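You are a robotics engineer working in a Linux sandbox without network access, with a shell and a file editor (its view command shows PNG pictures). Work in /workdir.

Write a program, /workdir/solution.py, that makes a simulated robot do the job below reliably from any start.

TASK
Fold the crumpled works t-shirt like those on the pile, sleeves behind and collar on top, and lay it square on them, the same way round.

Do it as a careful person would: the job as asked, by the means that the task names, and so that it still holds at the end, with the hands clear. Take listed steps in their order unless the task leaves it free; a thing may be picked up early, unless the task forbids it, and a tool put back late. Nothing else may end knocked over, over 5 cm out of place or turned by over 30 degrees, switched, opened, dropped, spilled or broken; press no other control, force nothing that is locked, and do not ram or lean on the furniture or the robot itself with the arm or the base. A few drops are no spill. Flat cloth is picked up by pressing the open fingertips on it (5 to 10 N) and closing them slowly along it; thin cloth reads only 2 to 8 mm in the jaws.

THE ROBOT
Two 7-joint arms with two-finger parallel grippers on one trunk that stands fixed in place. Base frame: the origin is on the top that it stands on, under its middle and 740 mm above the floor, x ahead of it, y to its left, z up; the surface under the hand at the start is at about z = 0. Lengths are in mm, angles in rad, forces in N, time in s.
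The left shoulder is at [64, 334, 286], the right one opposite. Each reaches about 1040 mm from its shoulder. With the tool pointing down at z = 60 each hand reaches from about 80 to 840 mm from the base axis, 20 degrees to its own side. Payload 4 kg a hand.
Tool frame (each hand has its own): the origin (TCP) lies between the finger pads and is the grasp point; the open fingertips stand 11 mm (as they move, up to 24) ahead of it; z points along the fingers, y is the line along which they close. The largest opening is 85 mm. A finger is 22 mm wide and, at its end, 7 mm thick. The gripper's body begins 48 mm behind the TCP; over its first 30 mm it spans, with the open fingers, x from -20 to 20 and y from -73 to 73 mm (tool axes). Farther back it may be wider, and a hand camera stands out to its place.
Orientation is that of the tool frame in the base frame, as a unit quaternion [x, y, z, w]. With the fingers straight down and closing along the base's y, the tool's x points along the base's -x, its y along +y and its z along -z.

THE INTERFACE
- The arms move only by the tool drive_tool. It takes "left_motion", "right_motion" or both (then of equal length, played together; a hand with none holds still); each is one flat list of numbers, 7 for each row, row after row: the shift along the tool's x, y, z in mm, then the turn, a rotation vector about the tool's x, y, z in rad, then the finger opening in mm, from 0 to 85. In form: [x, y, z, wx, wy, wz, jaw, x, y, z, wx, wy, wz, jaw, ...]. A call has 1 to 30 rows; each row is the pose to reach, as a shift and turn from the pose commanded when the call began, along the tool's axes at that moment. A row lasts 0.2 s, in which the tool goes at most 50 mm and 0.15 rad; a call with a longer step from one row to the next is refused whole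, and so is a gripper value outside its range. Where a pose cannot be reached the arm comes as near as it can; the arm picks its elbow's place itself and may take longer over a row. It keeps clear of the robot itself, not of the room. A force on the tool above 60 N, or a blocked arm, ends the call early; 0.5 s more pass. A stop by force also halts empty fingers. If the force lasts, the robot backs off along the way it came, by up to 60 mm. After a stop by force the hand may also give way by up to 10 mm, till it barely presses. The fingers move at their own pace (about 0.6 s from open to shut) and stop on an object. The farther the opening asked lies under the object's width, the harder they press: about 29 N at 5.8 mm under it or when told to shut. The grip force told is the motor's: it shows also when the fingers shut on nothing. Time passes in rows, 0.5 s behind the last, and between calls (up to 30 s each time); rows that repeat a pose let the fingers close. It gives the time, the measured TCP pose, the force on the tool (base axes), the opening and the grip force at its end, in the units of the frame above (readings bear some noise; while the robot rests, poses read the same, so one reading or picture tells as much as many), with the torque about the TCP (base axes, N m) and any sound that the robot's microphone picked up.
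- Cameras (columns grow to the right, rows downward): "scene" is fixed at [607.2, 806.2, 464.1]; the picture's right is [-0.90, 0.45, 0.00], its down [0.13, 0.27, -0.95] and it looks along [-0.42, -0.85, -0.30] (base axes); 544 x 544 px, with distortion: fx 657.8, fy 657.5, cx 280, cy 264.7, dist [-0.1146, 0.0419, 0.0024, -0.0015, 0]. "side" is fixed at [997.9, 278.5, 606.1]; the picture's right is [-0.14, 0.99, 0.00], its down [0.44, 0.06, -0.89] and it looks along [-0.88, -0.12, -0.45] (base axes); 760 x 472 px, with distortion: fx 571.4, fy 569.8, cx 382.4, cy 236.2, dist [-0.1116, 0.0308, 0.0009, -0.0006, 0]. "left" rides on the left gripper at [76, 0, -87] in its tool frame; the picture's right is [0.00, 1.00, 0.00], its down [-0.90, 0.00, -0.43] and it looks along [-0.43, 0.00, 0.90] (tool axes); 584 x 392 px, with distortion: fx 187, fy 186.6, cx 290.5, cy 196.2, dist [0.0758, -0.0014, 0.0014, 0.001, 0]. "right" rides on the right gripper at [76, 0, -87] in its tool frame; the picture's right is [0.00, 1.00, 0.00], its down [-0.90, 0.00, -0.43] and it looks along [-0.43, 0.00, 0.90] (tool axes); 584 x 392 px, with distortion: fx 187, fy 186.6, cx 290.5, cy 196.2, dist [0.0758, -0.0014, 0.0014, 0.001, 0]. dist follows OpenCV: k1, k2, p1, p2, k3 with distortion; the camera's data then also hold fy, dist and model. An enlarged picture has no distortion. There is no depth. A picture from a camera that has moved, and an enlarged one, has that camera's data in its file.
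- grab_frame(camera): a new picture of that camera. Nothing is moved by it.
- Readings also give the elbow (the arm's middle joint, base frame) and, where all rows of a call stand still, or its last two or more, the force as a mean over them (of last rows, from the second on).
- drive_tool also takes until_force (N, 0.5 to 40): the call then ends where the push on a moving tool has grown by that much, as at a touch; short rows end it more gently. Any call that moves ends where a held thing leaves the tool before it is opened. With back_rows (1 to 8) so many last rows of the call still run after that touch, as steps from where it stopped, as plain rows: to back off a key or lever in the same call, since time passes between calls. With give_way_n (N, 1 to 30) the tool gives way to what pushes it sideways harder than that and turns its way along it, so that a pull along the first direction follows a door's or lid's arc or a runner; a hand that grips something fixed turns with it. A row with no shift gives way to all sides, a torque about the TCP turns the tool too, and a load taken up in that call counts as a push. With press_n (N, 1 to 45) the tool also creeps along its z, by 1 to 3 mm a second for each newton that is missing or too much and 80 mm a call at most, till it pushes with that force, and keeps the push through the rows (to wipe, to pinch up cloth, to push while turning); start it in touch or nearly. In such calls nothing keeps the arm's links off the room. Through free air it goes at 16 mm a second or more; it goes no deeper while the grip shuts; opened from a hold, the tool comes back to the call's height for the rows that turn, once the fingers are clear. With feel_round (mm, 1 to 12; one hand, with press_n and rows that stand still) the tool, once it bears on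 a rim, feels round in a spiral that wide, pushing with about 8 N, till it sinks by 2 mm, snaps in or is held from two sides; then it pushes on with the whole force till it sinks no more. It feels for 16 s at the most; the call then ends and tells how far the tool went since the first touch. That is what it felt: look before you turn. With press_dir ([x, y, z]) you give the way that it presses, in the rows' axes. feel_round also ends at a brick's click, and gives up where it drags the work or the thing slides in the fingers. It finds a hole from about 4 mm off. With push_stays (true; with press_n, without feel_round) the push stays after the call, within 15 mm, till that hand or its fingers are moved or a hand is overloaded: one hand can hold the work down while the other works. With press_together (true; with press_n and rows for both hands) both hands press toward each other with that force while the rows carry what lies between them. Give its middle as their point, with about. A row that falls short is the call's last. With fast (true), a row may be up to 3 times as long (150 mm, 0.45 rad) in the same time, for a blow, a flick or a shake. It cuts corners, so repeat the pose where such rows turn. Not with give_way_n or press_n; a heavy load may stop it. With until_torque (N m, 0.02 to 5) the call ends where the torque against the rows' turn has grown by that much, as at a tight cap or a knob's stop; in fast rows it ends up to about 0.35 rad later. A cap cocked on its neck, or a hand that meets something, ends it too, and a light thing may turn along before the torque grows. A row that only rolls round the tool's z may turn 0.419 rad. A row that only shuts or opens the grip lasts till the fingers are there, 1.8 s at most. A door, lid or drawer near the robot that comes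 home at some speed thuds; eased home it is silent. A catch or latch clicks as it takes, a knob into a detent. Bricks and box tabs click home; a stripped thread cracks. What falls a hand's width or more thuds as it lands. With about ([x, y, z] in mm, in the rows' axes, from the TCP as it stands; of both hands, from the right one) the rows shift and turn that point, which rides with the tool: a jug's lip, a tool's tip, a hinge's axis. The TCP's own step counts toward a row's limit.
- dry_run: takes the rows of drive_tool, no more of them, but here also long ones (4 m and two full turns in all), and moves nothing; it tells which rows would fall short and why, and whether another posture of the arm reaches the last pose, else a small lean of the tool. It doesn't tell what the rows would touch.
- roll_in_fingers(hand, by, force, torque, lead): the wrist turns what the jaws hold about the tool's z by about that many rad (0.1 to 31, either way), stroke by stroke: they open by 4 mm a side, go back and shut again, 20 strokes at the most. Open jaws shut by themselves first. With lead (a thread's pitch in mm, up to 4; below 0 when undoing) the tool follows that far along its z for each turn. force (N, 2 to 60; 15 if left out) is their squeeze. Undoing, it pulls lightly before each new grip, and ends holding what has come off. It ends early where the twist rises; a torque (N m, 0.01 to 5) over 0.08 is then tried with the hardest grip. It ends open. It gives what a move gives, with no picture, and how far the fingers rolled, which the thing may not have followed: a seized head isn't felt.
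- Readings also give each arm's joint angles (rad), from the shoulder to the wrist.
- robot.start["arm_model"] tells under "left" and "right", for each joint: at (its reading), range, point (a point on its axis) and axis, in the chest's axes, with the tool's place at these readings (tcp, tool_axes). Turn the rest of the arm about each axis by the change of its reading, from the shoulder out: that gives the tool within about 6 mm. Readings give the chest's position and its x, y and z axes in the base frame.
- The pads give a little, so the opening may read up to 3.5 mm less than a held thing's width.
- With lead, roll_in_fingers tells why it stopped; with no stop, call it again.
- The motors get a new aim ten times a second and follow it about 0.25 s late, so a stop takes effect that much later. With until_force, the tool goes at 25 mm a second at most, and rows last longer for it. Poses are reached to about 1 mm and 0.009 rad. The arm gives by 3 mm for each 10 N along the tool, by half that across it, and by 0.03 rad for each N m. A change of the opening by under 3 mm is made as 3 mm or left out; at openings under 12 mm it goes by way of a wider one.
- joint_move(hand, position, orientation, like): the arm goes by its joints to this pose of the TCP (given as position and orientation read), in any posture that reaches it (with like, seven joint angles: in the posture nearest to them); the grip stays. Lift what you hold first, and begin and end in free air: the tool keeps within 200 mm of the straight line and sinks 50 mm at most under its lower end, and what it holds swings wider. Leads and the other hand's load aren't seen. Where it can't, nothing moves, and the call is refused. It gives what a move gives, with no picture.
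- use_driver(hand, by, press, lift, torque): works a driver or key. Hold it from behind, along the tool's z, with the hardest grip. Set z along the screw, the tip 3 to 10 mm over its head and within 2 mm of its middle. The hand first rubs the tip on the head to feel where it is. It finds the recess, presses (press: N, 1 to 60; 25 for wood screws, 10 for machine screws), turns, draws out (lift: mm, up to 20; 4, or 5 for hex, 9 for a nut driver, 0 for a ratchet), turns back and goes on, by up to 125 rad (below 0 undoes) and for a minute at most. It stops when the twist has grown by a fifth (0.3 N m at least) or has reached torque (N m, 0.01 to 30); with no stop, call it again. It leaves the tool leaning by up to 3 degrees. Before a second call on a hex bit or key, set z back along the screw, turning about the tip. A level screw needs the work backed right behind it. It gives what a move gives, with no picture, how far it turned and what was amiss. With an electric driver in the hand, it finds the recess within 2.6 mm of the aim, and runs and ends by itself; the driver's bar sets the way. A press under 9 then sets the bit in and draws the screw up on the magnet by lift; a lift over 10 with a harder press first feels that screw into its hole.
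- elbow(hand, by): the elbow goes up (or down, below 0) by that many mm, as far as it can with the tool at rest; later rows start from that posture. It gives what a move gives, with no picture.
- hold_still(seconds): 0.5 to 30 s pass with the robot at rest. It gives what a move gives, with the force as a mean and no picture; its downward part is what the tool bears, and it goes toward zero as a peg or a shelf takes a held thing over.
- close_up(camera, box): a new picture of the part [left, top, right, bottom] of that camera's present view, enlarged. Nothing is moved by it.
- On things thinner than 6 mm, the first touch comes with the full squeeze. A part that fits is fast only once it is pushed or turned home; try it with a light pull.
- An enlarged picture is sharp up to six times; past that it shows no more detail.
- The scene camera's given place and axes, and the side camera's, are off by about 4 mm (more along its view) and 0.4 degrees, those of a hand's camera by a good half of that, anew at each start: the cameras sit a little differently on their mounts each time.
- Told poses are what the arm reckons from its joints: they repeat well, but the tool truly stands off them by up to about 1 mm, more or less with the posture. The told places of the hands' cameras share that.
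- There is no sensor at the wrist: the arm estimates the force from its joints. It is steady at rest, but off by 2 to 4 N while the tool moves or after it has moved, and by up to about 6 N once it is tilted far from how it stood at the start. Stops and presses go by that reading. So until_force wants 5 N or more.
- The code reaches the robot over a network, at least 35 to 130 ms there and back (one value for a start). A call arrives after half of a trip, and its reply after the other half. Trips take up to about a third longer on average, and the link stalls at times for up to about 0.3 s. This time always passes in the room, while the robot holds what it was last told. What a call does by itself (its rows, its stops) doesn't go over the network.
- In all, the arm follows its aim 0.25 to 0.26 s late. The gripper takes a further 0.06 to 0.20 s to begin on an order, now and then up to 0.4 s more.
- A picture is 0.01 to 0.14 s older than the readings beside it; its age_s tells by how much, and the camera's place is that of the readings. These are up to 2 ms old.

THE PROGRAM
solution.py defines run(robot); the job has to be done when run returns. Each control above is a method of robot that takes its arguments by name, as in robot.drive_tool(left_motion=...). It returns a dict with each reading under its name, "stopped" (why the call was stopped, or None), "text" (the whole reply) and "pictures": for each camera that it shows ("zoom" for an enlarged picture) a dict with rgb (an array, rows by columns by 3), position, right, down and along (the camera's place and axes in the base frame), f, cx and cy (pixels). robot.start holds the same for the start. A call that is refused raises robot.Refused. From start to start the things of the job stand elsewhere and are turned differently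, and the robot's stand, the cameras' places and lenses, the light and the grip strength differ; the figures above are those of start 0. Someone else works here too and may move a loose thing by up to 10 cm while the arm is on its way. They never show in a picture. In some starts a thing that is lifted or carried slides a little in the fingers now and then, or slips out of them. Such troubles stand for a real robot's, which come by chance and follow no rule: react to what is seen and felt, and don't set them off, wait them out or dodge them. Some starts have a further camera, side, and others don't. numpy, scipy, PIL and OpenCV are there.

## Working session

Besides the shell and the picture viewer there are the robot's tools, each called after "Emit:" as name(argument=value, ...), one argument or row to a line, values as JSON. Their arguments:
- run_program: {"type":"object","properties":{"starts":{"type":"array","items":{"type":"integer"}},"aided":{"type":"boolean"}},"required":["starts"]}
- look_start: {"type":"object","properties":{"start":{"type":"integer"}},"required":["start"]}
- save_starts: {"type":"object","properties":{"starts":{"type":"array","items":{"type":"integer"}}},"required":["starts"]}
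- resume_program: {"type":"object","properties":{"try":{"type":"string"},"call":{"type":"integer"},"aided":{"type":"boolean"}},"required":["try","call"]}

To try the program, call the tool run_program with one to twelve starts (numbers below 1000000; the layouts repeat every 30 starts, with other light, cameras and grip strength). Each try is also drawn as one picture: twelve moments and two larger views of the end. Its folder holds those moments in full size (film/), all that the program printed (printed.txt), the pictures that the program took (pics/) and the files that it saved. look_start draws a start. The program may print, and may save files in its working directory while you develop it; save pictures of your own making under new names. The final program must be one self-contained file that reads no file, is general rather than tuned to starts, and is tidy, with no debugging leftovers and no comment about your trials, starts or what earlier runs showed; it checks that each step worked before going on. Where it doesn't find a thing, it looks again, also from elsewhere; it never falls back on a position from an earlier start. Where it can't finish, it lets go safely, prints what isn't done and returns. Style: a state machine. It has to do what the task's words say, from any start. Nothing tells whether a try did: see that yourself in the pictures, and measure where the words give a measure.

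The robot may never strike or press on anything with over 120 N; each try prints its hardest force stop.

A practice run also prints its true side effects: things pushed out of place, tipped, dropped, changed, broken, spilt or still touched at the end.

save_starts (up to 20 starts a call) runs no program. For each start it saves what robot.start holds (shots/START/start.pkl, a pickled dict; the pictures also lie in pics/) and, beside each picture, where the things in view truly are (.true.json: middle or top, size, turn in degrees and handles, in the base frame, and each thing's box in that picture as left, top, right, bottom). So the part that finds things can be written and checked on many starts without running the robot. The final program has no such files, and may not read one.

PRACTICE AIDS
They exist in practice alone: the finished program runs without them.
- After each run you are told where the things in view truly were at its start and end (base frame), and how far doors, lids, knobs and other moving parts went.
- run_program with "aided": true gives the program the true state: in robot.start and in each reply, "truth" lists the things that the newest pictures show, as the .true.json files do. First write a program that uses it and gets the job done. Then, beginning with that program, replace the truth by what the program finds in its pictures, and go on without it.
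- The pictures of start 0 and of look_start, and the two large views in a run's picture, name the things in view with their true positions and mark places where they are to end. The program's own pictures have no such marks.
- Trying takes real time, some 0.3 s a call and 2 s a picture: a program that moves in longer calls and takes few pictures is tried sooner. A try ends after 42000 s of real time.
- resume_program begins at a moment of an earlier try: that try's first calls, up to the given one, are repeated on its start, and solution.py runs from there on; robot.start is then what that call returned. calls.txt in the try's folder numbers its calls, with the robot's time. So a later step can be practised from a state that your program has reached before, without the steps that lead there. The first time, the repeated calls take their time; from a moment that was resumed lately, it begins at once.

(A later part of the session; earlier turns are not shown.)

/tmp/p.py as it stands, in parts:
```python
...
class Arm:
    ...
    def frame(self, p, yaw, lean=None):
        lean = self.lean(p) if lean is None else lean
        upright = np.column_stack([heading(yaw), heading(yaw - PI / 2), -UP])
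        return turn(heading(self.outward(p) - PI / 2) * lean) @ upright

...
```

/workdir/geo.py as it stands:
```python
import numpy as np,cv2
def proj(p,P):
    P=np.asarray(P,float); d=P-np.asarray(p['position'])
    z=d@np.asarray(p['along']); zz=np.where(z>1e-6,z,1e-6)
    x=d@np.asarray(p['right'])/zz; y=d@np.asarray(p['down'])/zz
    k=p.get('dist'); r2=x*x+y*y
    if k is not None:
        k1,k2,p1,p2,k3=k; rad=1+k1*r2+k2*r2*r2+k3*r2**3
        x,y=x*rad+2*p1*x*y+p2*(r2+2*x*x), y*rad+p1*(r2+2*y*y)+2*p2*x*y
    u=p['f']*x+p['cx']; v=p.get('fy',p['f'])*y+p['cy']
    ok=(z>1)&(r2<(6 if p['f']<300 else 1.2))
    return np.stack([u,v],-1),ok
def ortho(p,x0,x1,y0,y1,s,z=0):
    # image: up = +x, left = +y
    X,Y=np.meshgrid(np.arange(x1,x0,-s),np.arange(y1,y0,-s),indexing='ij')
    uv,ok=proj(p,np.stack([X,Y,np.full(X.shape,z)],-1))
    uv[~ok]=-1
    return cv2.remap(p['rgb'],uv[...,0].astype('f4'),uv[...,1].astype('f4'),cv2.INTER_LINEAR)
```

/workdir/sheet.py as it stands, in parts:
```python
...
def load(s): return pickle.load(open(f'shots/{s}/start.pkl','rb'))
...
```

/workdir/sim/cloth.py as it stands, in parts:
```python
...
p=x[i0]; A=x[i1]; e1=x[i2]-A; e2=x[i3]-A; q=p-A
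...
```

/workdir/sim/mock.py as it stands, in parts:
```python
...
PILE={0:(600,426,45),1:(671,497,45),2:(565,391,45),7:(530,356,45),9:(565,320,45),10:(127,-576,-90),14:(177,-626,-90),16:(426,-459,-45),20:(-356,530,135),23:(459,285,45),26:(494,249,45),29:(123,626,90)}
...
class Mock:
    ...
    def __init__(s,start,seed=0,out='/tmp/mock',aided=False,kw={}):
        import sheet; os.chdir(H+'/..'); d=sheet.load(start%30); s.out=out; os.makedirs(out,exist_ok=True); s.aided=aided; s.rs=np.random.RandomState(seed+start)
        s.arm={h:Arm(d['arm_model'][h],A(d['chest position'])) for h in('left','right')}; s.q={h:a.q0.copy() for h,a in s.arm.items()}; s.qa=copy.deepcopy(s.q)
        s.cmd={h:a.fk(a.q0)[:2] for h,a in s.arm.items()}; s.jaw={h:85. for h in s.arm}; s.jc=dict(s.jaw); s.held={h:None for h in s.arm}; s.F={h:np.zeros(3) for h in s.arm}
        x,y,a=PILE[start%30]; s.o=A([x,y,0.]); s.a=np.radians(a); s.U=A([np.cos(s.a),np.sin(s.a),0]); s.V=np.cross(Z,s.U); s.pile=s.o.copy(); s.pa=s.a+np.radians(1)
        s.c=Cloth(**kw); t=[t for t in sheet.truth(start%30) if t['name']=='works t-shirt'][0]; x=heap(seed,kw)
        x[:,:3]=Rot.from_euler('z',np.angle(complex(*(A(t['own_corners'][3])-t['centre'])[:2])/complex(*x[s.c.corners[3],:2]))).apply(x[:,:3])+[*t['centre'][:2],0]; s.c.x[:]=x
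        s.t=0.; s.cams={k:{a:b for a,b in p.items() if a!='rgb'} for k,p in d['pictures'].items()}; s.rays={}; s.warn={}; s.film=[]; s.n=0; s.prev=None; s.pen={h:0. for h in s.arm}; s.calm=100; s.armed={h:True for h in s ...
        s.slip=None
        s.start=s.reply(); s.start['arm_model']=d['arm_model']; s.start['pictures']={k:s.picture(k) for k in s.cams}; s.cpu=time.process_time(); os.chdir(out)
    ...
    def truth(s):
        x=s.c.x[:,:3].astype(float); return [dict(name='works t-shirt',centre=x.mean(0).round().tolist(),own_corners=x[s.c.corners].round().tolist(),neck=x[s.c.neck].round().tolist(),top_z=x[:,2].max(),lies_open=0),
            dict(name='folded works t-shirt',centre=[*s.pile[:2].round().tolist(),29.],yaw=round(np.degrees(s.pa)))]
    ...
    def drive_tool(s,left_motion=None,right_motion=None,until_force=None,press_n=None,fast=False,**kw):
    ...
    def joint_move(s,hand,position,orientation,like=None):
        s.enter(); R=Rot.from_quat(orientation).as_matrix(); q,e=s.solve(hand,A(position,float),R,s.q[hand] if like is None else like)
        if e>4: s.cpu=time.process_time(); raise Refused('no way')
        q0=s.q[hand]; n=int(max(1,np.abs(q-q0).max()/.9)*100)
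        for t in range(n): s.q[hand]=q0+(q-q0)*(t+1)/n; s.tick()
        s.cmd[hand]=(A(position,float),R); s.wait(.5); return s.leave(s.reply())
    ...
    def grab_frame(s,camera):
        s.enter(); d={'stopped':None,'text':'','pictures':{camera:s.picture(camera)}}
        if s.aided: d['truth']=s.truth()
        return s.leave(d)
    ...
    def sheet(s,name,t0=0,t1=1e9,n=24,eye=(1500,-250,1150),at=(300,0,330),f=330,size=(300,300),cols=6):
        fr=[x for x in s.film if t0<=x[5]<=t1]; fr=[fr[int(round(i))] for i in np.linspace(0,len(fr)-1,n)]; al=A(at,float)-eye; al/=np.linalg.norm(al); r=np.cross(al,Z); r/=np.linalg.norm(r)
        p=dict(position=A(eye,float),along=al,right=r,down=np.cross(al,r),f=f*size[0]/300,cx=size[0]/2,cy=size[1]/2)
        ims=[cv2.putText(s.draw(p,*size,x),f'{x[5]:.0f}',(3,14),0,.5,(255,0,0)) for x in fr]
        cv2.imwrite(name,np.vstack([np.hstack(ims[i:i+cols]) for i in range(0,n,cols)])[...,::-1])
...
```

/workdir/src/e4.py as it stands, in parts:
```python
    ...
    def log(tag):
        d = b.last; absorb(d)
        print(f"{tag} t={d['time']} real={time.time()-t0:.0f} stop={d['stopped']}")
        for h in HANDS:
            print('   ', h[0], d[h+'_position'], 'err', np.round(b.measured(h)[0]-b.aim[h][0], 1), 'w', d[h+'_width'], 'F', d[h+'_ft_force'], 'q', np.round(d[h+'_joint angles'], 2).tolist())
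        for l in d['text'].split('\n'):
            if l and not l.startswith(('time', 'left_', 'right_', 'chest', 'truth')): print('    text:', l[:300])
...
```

View /workdir/v/a.png

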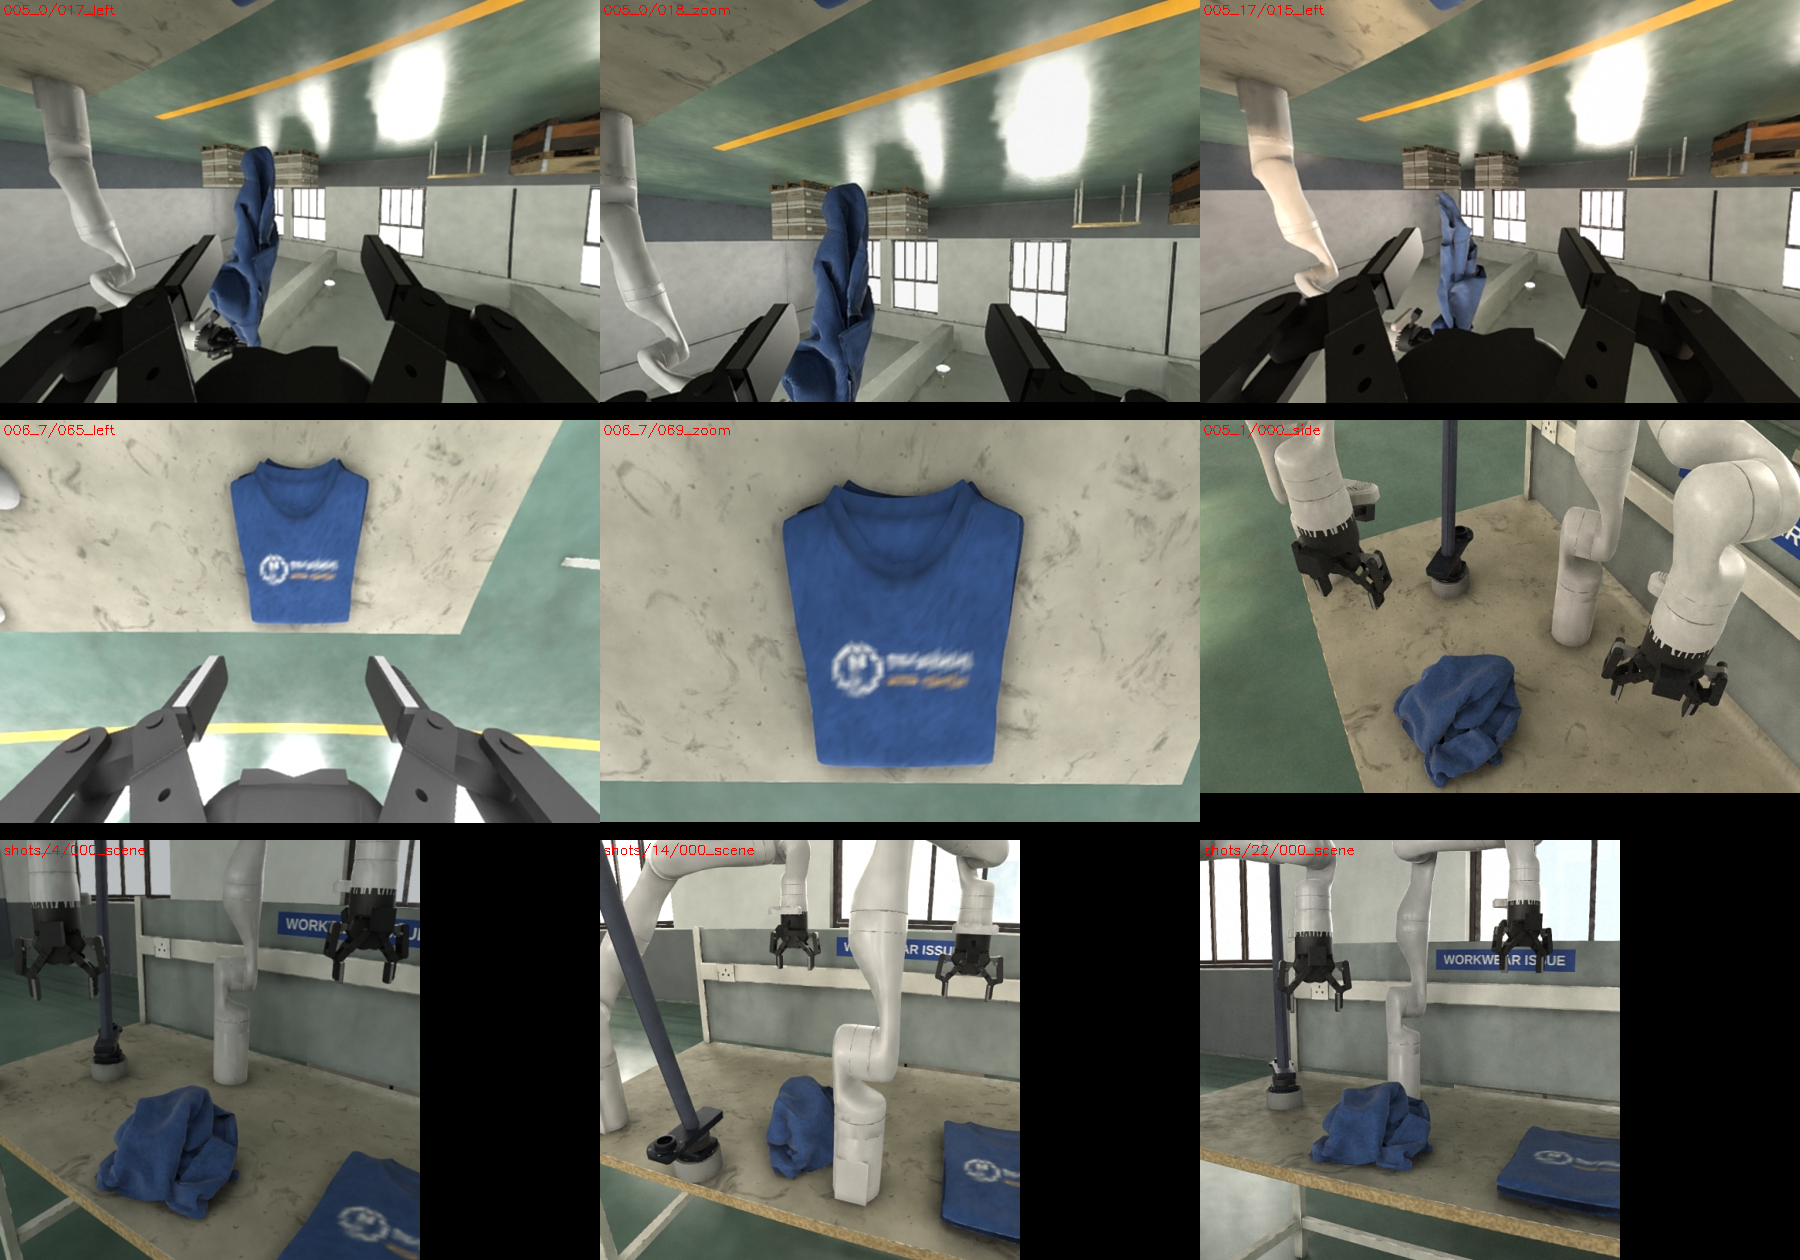

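```bash
mkdir -p /workdir/prog; cd /workdir/prog; cat > a_motion.py <<'EOF'
"""Folds the crumpled t-shirt and lays it on the pile of folded ones.

The shirt is hung from its lowest tip, hand after hand, until the hands have its diagonal; the tip that
then hangs lowest is the other sleeve. Held by both sleeves it is laid out. Lifting it by a fold line and
laying it down again tucks the rest behind: first the lower half, then, on the pile, both sides.
"""
import cv2
import numpy as np
from scipy import ndimage
from scipy.spatial.transform import Rotation

PI = np.pi
UP = np.array([0.0, 0.0, 1.0])
LEVEL = np.zeros(3)
HANDS = ("left", "right")
SIDE = {"left": 1, "right": -1}


class Mishap(Exception):
    """A step did not give what it should."""


def vec(*values):
    return np.array(values, float)


def length(v):
    return np.linalg.norm(v, axis=-1)


def unit(v):
    return v / (length(v)[..., None] + 1e-9)


def heading(angle):
    return vec(np.cos(angle), np.sin(angle), 0.0)


def bearing(v):
    return float(np.arctan2(v[1], v[0]))


def wrap(angle):
    return (angle + PI) % (2 * PI) - PI


def at_height(p, z):
    return vec(p[0], p[1], z)


def turn(rotation_vector):
    return Rotation.from_rotvec(rotation_vector).as_matrix()


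def turn_between(first, second):
    return Rotation.from_matrix(first.T @ second).as_rotvec()


def other(hand):
    return HANDS[hand == "left"]


def pose(tip, yaw, tilt=LEVEL):
    """A hand's pose: its shut fingertips, the way its camera stands out, and the way its fingers tilt."""
    return np.r_[tip, yaw, tilt]


def gap(a, b, c, d):
    """Distances between the line pieces a-b and c-d."""
    e, f, g = b - a, d - c, a - c
    ee, ef, ff, eg, fg = ((p * q).sum(-1) for p, q in ((e, e), (e, f), (f, f), (e, g), (f, g)))
    s = np.clip((ef * fg - ff * eg) / (ee * ff - ef * ef + 1e-3), 0, 1)
    t = np.clip((ef * s + fg) / (ff + 1e-6), 0, 1)
    s = np.clip((ef * t - eg) / (ee + 1e-6), 0, 1)
    return length(g + s[..., None] * e - t[..., None] * f)


class Site:
    """Level axes on the bench: u to the right of a shirt as one looks at it, v toward its collar."""

    def __init__(self, origin, angle):
        self.origin, self.angle = at_height(origin, 0), angle
        self.u, self.v = heading(angle), heading(angle + PI / 2)

    def at(self, u, v, z=0.0):
        return self.origin + np.multiply.outer(u, self.u) + np.multiply.outer(v, self.v) + np.multiply.outer(z, UP)

    def of(self, p):
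        return (p - self.origin) @ self.u, (p - self.origin) @ self.v

    def shifted(self, u, v, angle=0.0):
        return Site(self.at(u, v), self.angle + angle)


class Arm:
    """The geometry of one arm with its elbow up."""

    UPPER, FORE, HAND, FINGER = 421.0, 314.0, 334.0, 24.0
    LEANS = np.arange(-0.9, 2.2, 0.01)
    RADII = vec(48, 48, 44, 44, 26, 24, 16)

    def __init__(self, model, chest):
        points = np.array(model["point"]) + chest
        self.shoulder = at_height(points[0], points[1][2])

    def outward(self, p):
        return bearing(p[:3] - self.shoulder)

    def easier_yaw(self, p, yaw):
        """Of the two yaws that give the same closing line, the one that turns the wrist less."""
        return yaw if abs(wrap(yaw - self.outward(p))) < PI / 2 else yaw + PI

    def stance(self, wish):
        """Tilts the hand as little more as the arm needs. Gives the tool's axes, elbow, wrist and strain."""
        tip, yaw = wish[:3], wish[3]
        tilts = wish[4:] + np.outer(self.LEANS, heading(self.outward(tip)))
        angle = length(tilts)[:, None]
        fingers = unit(tilts) * np.sin(angle) - UP * np.cos(angle)
        wrist = tip - self.HAND * fingers
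        reach = wrist - self.shoulder
        span, out = length(reach), reach * (1, 1, 0)
        bend = np.arccos(np.clip((span ** 2 - self.UPPER ** 2 - self.FORE ** 2) / (2 * self.UPPER * self.FORE), -1, 1))
        rise = np.arctan2(length(out), reach[:, 2]) - np.arctan2(self.FORE * np.sin(bend), self.UPPER + self.FORE * np.cos(bend))
        elbow = self.shoulder + self.UPPER * (unit(out) * np.sin(rise)[:, None] + np.outer(np.cos(rise), UP))
        flex = np.arccos(np.clip((unit(wrist - elbow) * fingers).sum(1), -1, 1))
        strain = np.maximum.reduce([(span - np.interp(tip[2], [60, 280], [724, 705])) / 300, bend - 2.42, flex - 1.87,
                                    (130 - out @ heading(self.outward(tip))) / 300, 0 * span])
        i = np.argmin(100 * strain + np.abs(self.LEANS))
        axes = turn(np.cross(tilts[i], UP)) @ np.column_stack([heading(yaw), heading(yaw - PI / 2), -UP])
        return axes, elbow[i], wrist[i], strain[i]

    def links(self, tip, axes, elbow):
        """The ends of the rods, RADII thick, that enclose the arm."""
        x, y, z = axes.T
        wrist, palm = tip - self.HAND * z, tip - 85 * z
        ends = [(at_height(self.shoulder, 0), self.shoulder), (self.shoulder, elbow), (elbow, wrist), (wrist, palm - 45 * z),
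                (palm - 45 * y, palm + 45 * y), (palm - 40 * z, palm + 76 * x - 35 * z), (palm, tip - 12 * z)]
        return np.array(ends).transpose(1, 0, 2)

    def joints(self, wish):
        """Rough joint angles for a pose."""
        axes, elbow, wrist, _ = self.stance(wish)
        out = self.outward(wrist)
        upper, fore, hand = (np.arctan2(d @ heading(out), d[2]) % (2 * PI) for d in (elbow - self.shoulder, wrist - elbow, axes[:, 2]))
        return [float(wrap(q)) for q in (-out, upper, 0, fore - upper, 0, hand - fore, out - wish[3])]


class Body:
    """The robot's moves in the base frame."""

    MAST = np.array([[[0, 0, 0], [-90, 0, 105], [-10, 0, 110]], [[0, 0, 60], [75, 0, 105], [-185, 0, 740]]], float)
    MAST_RADII = vec(48, 26, 20)

    def __init__(self, robot):
        self.robot, self.reading = robot, robot.start
        chest = vec(*robot.start["chest position"])
        self.arms = {hand: Arm(robot.start["arm_model"][hand], chest) for hand in HANDS}
        self.jaw = {hand: 85.0 for hand in HANDS}
        self.holding = []

    def tool(self, hand):
        return vec(*self.reading[hand + "_position"]), Rotation.from_quat(self.reading[hand + "_orientation"]).as_matrix()

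    def tip(self, hand):
        point, axes = self.tool(hand)
        return point + Arm.FINGER * axes[:, 2]

    def pose(self, hand):
        tip, axes = self.tip(hand), self.tool(hand)[1]
        tilt = unit(at_height(axes[:, 2], 0)) * np.arccos(np.clip(-axes[2, 2], -1, 1))
        return pose(tip, bearing(turn(np.cross(UP, tilt)) @ axes[:, 0]), tilt)

    def offset(self, hand, shift):
        return self.pose(hand) + pose(shift, 0)

    def has_cloth(self, hand):
        return self.jaw[hand] == 0 and self.reading[hand + "_width"] > 1.0

    def rods(self):
        """Starts, ends and radii of the rods that enclose the robot as it stands."""
        links = [self.arms[h].links(self.tip(h), self.tool(h)[1], vec(*self.reading[h + "_elbow"])) for h in HANDS]
        return (*np.concatenate([*links, self.MAST], axis=1), np.r_[Arm.RADII, Arm.RADII, self.MAST_RADII])

    def drive(self, rows, **options):
        """Plays rows of (fingertip, axes, opening) for each hand, from where the hands stand."""
        motions = {}
        for hand, path in rows.items():
            origin, start = self.tool(hand)
            motions[hand + "_motion"] = [float(x) for tip, axes, jaw in path for x in (
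                *(start.T @ (tip - Arm.FINGER * axes[:, 2] - origin)), *turn_between(start, axes), jaw)]
            self.jaw[hand] = path[-1][2]
        self.reading = self.robot.drive_tool(**motions, **options)

    def rows(self, ways, step):
        """Cuts the hands' ways into rows. Gives them with the number of the leg that each belongs to."""
        def unwound(hand, wish):
            out = self.arms[hand].outward(wish)
            return pose(at_height(wish, max(wish[2], 0)), out + wrap(wish[3] - out), wish[4:])

        stops = {hand: [unwound(hand, wish) for wish in (self.pose(hand), *way)] for hand, way in ways.items()}
        last = {hand: (self.tip(hand), self.tool(hand)[1]) for hand in ways}
        rows, legs = {hand: [] for hand in ways}, []
        for leg in range(max(map(len, ways.values()))):
            fine, cost = {}, np.full(16, 1e-4)
            for hand, way in ways.items():
                wishes = np.linspace(stops[hand][min(leg, len(way))], stops[hand][min(leg + 1, len(way))], 17)[1:]
                fine[hand] = [last[hand]] + [(wish[:3], self.arms[hand].stance(wish)[0]) for wish in wishes]
                last[hand] = fine[hand][-1]
                tips, axes = map(np.array, zip(*fine[hand]))
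                turns = Rotation.from_matrix(axes[:-1].transpose(0, 2, 1) @ axes[1:]).magnitude()
                shifts = length(np.diff(tips - Arm.FINGER * axes[:, :, 2], axis=0))
                cost = np.maximum.reduce([cost, shifts / step, turns / 0.14])
            total = np.r_[0, np.cumsum(cost)]
            for k in np.interp(np.linspace(0, total[-1], int(np.ceil(total[-1])) + 1)[1:], total, np.arange(17)):
                i = min(int(k), 15)
                legs.append(leg)
                for hand, path in fine.items():
                    (tip, axes), (next_tip, next_axes) = path[i:i + 2]
                    rows[hand].append((tip + (next_tip - tip) * (k - i), axes @ turn(turn_between(axes, next_axes) * (k - i)), self.jaw[hand]))
        return rows, legs

    def move(self, ways, step=47.0, jaw=None, rest=0):
        """Takes the hands together through their lists of poses, and checks that what they hold comes along."""
        self.jaw.update({hand: float(jaw) for hand in ways if jaw is not None and hand not in self.holding})
        setbacks = 0
        while True:
            rows, legs = self.rows(ways, step)
            self.drive({hand: (path + path[-1:] * rest)[:30] for hand, path in rows.items()})
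            self.check_holds()
            misses = np.max([[length(tip - self.tip(hand)) for tip, _, _ in path[:30]] for hand, path in rows.items()], axis=0)
            stuck = self.reading["stopped"] or misses[-1] > 14
            if not stuck and len(legs) <= 30:
                return
            setbacks += bool(stuck)
            if setbacks > 2:
                raise Mishap(f"the hands did not get there ({self.reading['stopped']})")
            if stuck:
                self.raise_elbows(ways)
            leg = legs[min(np.argmin(misses) + 1, len(legs) - 1)] if stuck else legs[30]
            ways = {hand: way[min(leg, len(way) - 1):] for hand, way in ways.items()}

    def feel(self, ways, force):
        """Moves slowly until something resists; tells whether anything did."""
        self.drive({hand: path[:30] for hand, path in self.rows(ways, 20.0)[0].items()}, until_force=force)
        self.check_holds()
        return bool(self.reading["stopped"])

    def swing(self, hand, wish):
        """Goes by the joints, which leaves the elbow up."""
        arm = self.arms[hand]
        axes = arm.stance(wish)[0]
        try:
            self.reading = self.robot.joint_move(
                hand=hand, position=(wish[:3] - Arm.FINGER * axes[:, 2]).tolist(), like=arm.joints(wish),
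                orientation=Rotation.from_matrix(axes).as_quat().tolist())
        except self.robot.Refused:
            self.move({hand: [wish]})

    def raise_elbows(self, hands=HANDS):
        for hand in hands:
            sunk = self.arms[hand].stance(self.pose(hand))[1][2] - self.reading[hand + "_elbow"][2]
            if sunk > 35:
                try:
                    self.reading = self.robot.elbow(hand=hand, by=float(sunk))
                except self.robot.Refused:
                    continue

    def set_jaws(self, hands, openings, **options):
        self.drive({hand: [(self.tip(hand), self.tool(hand)[1], float(jaw)) for jaw in openings] for hand in hands}, **options)

    def pinch(self, spots, jaw):
        """Comes down on lying cloth, presses and shuts. If a hand gets none, all of these let go again."""
        self.move({hand: [spot + pose(110 * UP, 0), spot + pose(10 * UP, 0)] for hand, spot in spots.items()}, jaw=jaw)
        self.set_jaws(spots, [jaw] * 6, press_n=7)
        self.set_jaws(spots, [0.7 * jaw, 0.4 * jaw, 0], press_n=7)
        if self.reading["stopped"]:
            self.set_jaws(spots, [0, 0], press_n=7)
        if all(map(self.has_cloth, spots)):
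            self.holding += spots
            return True
        self.set_jaws(spots, [jaw])
        self.move({hand: [self.offset(hand, 120 * UP)] for hand in spots})
        return False

    def let_go(self, hands, jaw=50):
        self.holding = [hand for hand in self.holding if hand not in hands]
        self.set_jaws(hands, [jaw])

    def check_holds(self):
        kept = [hand for hand in self.holding if self.has_cloth(hand)]
        if kept != self.holding:
            self.holding = kept
            raise Mishap("the cloth slipped out of the fingers")

    def view(self, camera):
        return View(self.robot.grab_frame(camera=camera)["pictures"][camera], self, camera)
EOF
cat > b_vision.py <<'EOF'


class View:
    """A picture, read at points of the room."""

    def __init__(self, picture, body, camera):
        self.picture, self.place = picture, vec(*picture["position"])
        self.rgb = cv2.GaussianBlur(picture["rgb"].astype("f4"), (0, 0), 0.6)
        self.hidden = np.zeros(self.rgb.shape[:2], "u1")
        for i, (start, end, radius) in enumerate(zip(*body.rods())):
            if camera not in HANDS or i // len(Arm.RADII) != HANDS.index(camera) or i % len(Arm.RADII) < 2:
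                self.hide(np.linspace(start, end, int(length(end - start) / 20) + 2), radius + 8)
        if camera in HANDS:
            rows, columns = np.indices(self.hidden.shape)
            x, y = np.abs(columns - picture["cx"]) / picture["f"], (rows - picture["cy"]) / picture["f"]
            self.hidden[(y > 0.14) & ((x > 0.3) | (y > 0.62) | (body.jaw[camera] < 80))] = 1

    def project(self, points):
        picture = self.picture
        x, y, depth = ((points - self.place) @ vec(*picture[axis]) for axis in ("right", "down", "along"))
        depth = np.maximum(depth, 1e-3)
        x, y = x / depth, y / depth
        r2 = np.minimum(x * x + y * y, 9)
        k1, k2, p1, p2, k3 = picture.get("dist", (0,) * 5)
        radial = 1 + r2 * (k1 + r2 * (k2 + r2 * k3))
        column = picture["f"] * (x * radial + 2 * p1 * x * y + p2 * (r2 + 2 * x * x)) + picture["cx"]
        row = picture.get("fy", picture["f"]) * (y * radial + p1 * (r2 + 2 * y * y) + 2 * p2 * x * y) + picture["cy"]
        return np.where(r2 < 6, column, -9).astype("f4"), np.where(r2 < 6, row, -9).astype("f4"), depth

    def hide(self, centres, radius):
        for column, row, depth in zip(*self.project(centres)):
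            if column != -9 and depth > radius:
                cv2.circle(self.hidden, (int(column), int(row)), int(self.picture["f"] * radius / depth), 1, -1)

    def read(self, points):
        """The colours at a grid of points, and which of them are in sight."""
        column, row, _ = self.project(points)
        hidden = cv2.remap(self.hidden, column, row, cv2.INTER_NEAREST, borderValue=1)
        return cv2.remap(self.rgb, column, row, cv2.INTER_LINEAR, borderMode=cv2.BORDER_REPLICATE), hidden == 0


def is_blue(rgb):
    red, green, blue = np.moveaxis(rgb, -1, 0)
    return ((blue - red) / (blue + red + 12) > 0.17) & (blue > 1.08 * green)


class Map:
    """What some views show on a level grid over a site."""

    def __init__(self, views, site, u_range, v_range, pitch=2.0, height=6.0):
        self.site, self.pitch = site, pitch
        self.u, self.v = np.meshgrid(*(np.arange(low, high + 1.0, pitch) for low, high in (u_range, v_range)))
        self.points = site.at(self.u, self.v, height(site.at(self.u, self.v)) if callable(height) else height)
        colours, seen = map(np.array, zip(*(view.read(self.points) for view in views)))
        count = np.maximum(seen.sum(0), 1)
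        self.seen = seen.any(0)
        self.rgb = (colours * seen[..., None]).sum(0) / count[..., None]
        self.blue = ndimage.binary_opening((is_blue(colours) & seen).sum(0) > 0.6 * count)
        self.cloth = ndimage.binary_fill_holes(ndimage.binary_closing(self.blue, iterations=2) | self.blue)
        self.bare = self.seen & ~self.cloth

    def largest(self, mask, least_area=0.0):
        labels, count = ndimage.label(mask)
        areas = np.bincount(labels.ravel())[1:] * self.pitch ** 2
        if count == 0 or areas.max() < least_area:
            return None
        return labels == 1 + np.argmax(areas)

    def outmost(self, mask, way):
        """The middle of the mask's end in that direction, and the way from there into the cloth."""
        points = self.points[mask]
        reach = points @ way
        end = points[reach > reach.max() - 5].mean(0)
        return at_height(end, 0), unit(at_height(points[length(points - end) < 55].mean(0) - end - way, 0))


class Pile:
    """The folded shirts: a rectangle with sloping shoulders and a collar."""

    def __init__(self, site, width=277.0, long=358.0, top=38.0):
        self.site, self.width, self.long, self.top = site, width, long, top

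    def outside(self, points):
        """How far points lie outside the pile's rectangle; below 0 inside it."""
        u, v = self.site.of(points)
        u, v = np.abs(u) - self.width / 2, np.abs(v) - self.long / 2
        return np.hypot(np.maximum(u, 0), np.maximum(v, 0)) + np.minimum(np.maximum(u, v), 0)

    def surface(self, points):
        """The height of cloth that is draped over the pile."""
        return 6 + self.top * np.clip(1 - self.outside(points) / 50, 0, 1)

    def outline(self):
        u, v = self.width / 2, self.long / 2
        half = [(u, -v), (u, v - 35), (0.52 * u, v), (0.3 * u, v - 14)]
        return self.site.at(*np.array(half + [(-a, b) for a, b in half[::-1]]).T)

    def rim(self, offset):
        """Evenly spaced points all round the outline, that far outside it."""
        corners = self.outline()
        return np.vstack([np.linspace(a, b, int(length(b - a) / 10) + 2)[1:-1] + offset * np.cross(unit(b - a), UP)
                          for a, b in zip(corners, np.roll(corners, -1, axis=0))])

    @staticmethod
    def search(views):
        """The place in these views that looks most like the pile, or None."""
        chart = Map(views, Site(LEVEL, 0.0), (-700, 1100), (-1000, 1000), 8.0, 30.0)
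        evidence = chart.cloth.astype("f4") - chart.bare
        u, v = np.meshgrid(*[np.arange(-256, 257, 8.0)] * 2)
        best = (0.72, None)
        for angle in np.arange(0, PI, PI / 24):
            outside = Pile(Site(LEVEL, angle)).outside(np.dstack([u, v, 0 * u]))
            inner, ring = (outside < -8) & (outside > -50), (outside > 14) & (outside < 45)
            scores = cv2.filter2D(evidence, -1, (inner / inner.sum() - ring / ring.sum()).astype("f4") / 2, borderType=cv2.BORDER_CONSTANT)
            if scores.max() > best[0]:
                best = (scores.max(), Pile(Site(chart.points.reshape(-1, 3)[scores.argmax()], angle)))
        return best[1]

    def refit(self, view, either_way=False):
        """Fits the outline to a view from above; gives the fitted pile, or None if it does not show."""
        chart = Map([view], self.site, (-300, 300), (-330, 330), 2.0, self.top - 6)
        evidence = cv2.GaussianBlur(chart.cloth.astype("f4") - chart.bare, (0, 0), 1.5)

        def shaped(values):
            return Pile(self.site.shifted(values[0], values[1], values[2] / 200), *values[3:], self.top)

        def score(values):
            u, v = self.site.of(np.stack([shaped(values).rim(offset) for offset in (-4, 4)]))
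            inner, outer = ndimage.map_coordinates(evidence, [(v + 330) / 2, (u + 300) / 2], order=1).mean(1)
            return (inner - outer) / 2

        blob = chart.largest(ndimage.binary_opening(chart.cloth & (self.outside(chart.points) < 60), iterations=8), 50000)
        if blob is None:
            return None
        (u, v), _, degrees = cv2.minAreaRect(np.c_[chart.u[blob], chart.v[blob]].astype("f4"))
        fits = []
        for half_turns in range(1 + either_way):
            values = vec(u, v, 200 * (wrap(4 * np.radians(degrees)) / 4 + half_turns * PI), self.width, self.long)
            for size in (6, 6, 3, 3, 1.5, 1.5, 0.7):
                for change in size * np.eye(5):
                    values = max((values, values + change, values - change), key=score)
            fits.append(values)
        values = max(fits, key=score)
        return shaped(values) if score(values) > 0.45 else None


class Bench:
    """The bench's front edge and its back panel, which run along the pile's u axis."""

    PANEL_HEIGHT = 470.0

    def __init__(self, views, pile):
        self.site = pile.site
        chart = Map(views, self.site, (-600, 300), (-700, 900), 6.0, 0.0)
        warmth = np.log((chart.rgb[..., 0] + 4) / (chart.rgb[..., 2] + 4))
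        bare = chart.seen & ~ndimage.binary_dilation(chart.cloth, iterations=3)
        beside = bare & (np.abs(chart.v) < pile.long / 2) & (np.abs(chart.u) < pile.width)
        strange = (bare & (warmth < np.median(warmth[beside]) - 0.15)).sum(1) > 0.6 * bare.sum(1) - (bare.sum(1) == 0)
        v = chart.v[:, 0]
        self.front = max(v[strange & (v < -pile.long / 2)], default=v[0]) + 3
        self.back = min(v[strange & (v > pile.long / 2)], default=v[-1]) - 3

    def inside(self, points):
        v = self.site.of(points)[1]
        return np.minimum(v - self.front, self.back - 30 - v)

    def off_panel(self, points):
        return np.maximum(self.back - 30 - self.site.of(points)[1], points[..., 2] - self.PANEL_HEIGHT)
EOF
cd ..; python3 - <<'EOF'
import sheet,numpy as np
sys=__import__('sys'); sys.path.insert(0,'sim')
from mock import PILE
for s in range(30):
    x,y,a=PILE[s]; a=np.radians(a); U=np.array([np.cos(a),np.sin(a)]); V=np.array([-U[1],U[0]])
    t=[t for t in sheet.truth(s) if t['name']=='works t-shirt'][0]; c=np.array(t['centre'][:2])-[x,y]; d=sheet.load(s)
    print(s,round(np.degrees(a)),"u'",round(np.array([x,y])@U),'heap',round(c@U),round(c@V),d['left_position'],d['right_position'],'side' in d['pictures'], type(d['pictures']['left'].get('dist')))
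EOF
```

```text
0 45 u' 725 heap -398 19 [472.4, 378.7, 298.5] [376.0, -23.2, 282.6] True <class 'numpy.ndarray'>
1 45 u' 826 heap -441 6 [396.9, 483.1, 289.5] [375.4, 18.7, 324.3] True <class 'numpy.ndarray'>
2 45 u' 676 heap -421 20 [417.8, 347.7, 321.2] [535.0, -94.0, 277.7] True <class 'numpy.ndarray'>
3 45 u' 725 heap -402 3 [424.0, 431.6, 361.0] [375.3, -27.5, 279.6] True <class 'numpy.ndarray'>
4 45 u' 826 heap -394 -54 [408.3, 501.9, 347.5] [376.1, -10.5, 321.1] True <class 'numpy.ndarray'>
5 45 u' 826 heap -430 20 [390.3, 490.9, 364.0] [375.7, -21.8, 371.7] True <class 'numpy.ndarray'>
6 45 u' 826 heap -424 30 [452.8, 469.2, 281.9] [375.6, -12.1, 375.2] True <class 'numpy.ndarray'>
7 45 u' 626 heap -465 15 [477.9, 259.5, 308.2] [441.7, -128.3, 314.3] True <class 'numpy.ndarray'>
8 45 u' 626 heap -462 9 [405.6, 217.0, 322.5] [444.7, -116.7, 328.8] True <class 'numpy.ndarray'>
9 45 u' 626 heap -515 11 [419.9, 187.8, 336.2] [428.4, -169.6, 304.6] True <class 'numpy.ndarray'>
10 -90 u' 576 heap -441 26 [459.0, -24.3, 365.3] [416.1, -627.0, 298.4] True <class 'numpy.ndarray'>
11 45 u' 626 heap -436 40 [465.7, 280.6, 343.6] [367.6, -79.7, 341.8] True <class 'numpy.ndarray'>
12 45 u' 626 heap -488 7 [422.9, 181.4, 318.7] [442.8, -125.2, 316.3] True <class 'numpy.ndarray'>
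13 45 u' 626 heap -467 4 [394.5, 237.1, 372.9] [435.5, -147.4, 323.1] True <class 'numpy.ndarray'>
14 -90 u' 626 heap -439 17 [458.7, -35.3, 367.9] [380.3, -498.5, 333.7] True <class 'numpy.ndarray'>
15 45 u' 626 heap -484 8 [414.4, 198.1, 325.4] [367.6, -83.0, 374.7] True <class 'numpy.ndarray'>
16 -45 u' 626 heap -397 36 [457.0, -54.3, 386.7] [386.1, -494.2, 367.9] True <class 'numpy.ndarray'>
17 45 u' 725 heap -420 17 [444.3, 409.6, 298.5] [372.4, -53.2, 350.5] True <class 'numpy.ndarray'>
18 45 u' 626 heap -506 -40 [408.2, 211.6, 383.6] [423.7, -178.3, 333.0] True <class 'numpy.ndarray'>
19 45 u' 826 heap -457 -53 [446.1, 486.1, 302.1] [375.2, 29.4, 297.3] True <class 'numpy.ndarray'>
20 135 u' 626 heap -625 -55 [461.2, 495.2, 303.0] [375.3, 28.7, 328.9] True <class 'numpy.ndarray'>
21 45 u' 676 heap -426 28 [383.2, 254.8, 375.3] [374.6, -34.0, 334.1] True <class 'numpy.ndarray'>
22 45 u' 826 heap -423 -38 [392.6, 505.1, 383.8] [373.8, 37.7, 303.3] True <class 'numpy.ndarray'>
23 45 u' 526 heap -421 -64 [459.6, 14.1, 386.4] [399.3, -442.2, 319.2] True <class 'numpy.ndarray'>
24 45 u' 626 heap -444 31 [320.8, 196.1, 382.4] [426.4, -172.4, 311.3] True <class 'numpy.ndarray'>
25 -90 u' 626 heap -493 25 [454.3, -66.7, 386.3] [422.6, -639.0, 322.0] True <class 'numpy.ndarray'>
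26 45 u' 525 heap -411 9 [459.3, 0.1, 384.9] [451.5, -404.0, 377.9] True <class 'numpy.ndarray'>
27 45 u' 626 heap -410 47 [329.2, 182.6, 379.6] [443.7, -121.2, 303.9] True <class 'numpy.ndarray'>
28 -90 u' 626 heap -491 -3 [543.3, -2.4, 316.4] [428.4, -457.0, 289.6] True <class 'numpy.ndarray'>
29 90 u' 626 heap -501 -21 [392.8, 488.3, 349.3] [373.2, 43.1, 279.1] True <class 'numpy.ndarray'>
```

```bash
cd /workdir; wc prog/*; tail -5 prog/b_vision.py
```

```text
  296  1613 13002 prog/a_motion.py
  168  1098  8637 prog/b_vision.py
  464  2711 21639 total
        v = self.site.of(points)[1]
        return np.minimum(v - self.front, self.back - 30 - v)

    def off_panel(self, points):
        return np.maximum(self.back - 30 - self.site.of(points)[1], points[..., 2] - self.PANEL_HEIGHT)
```

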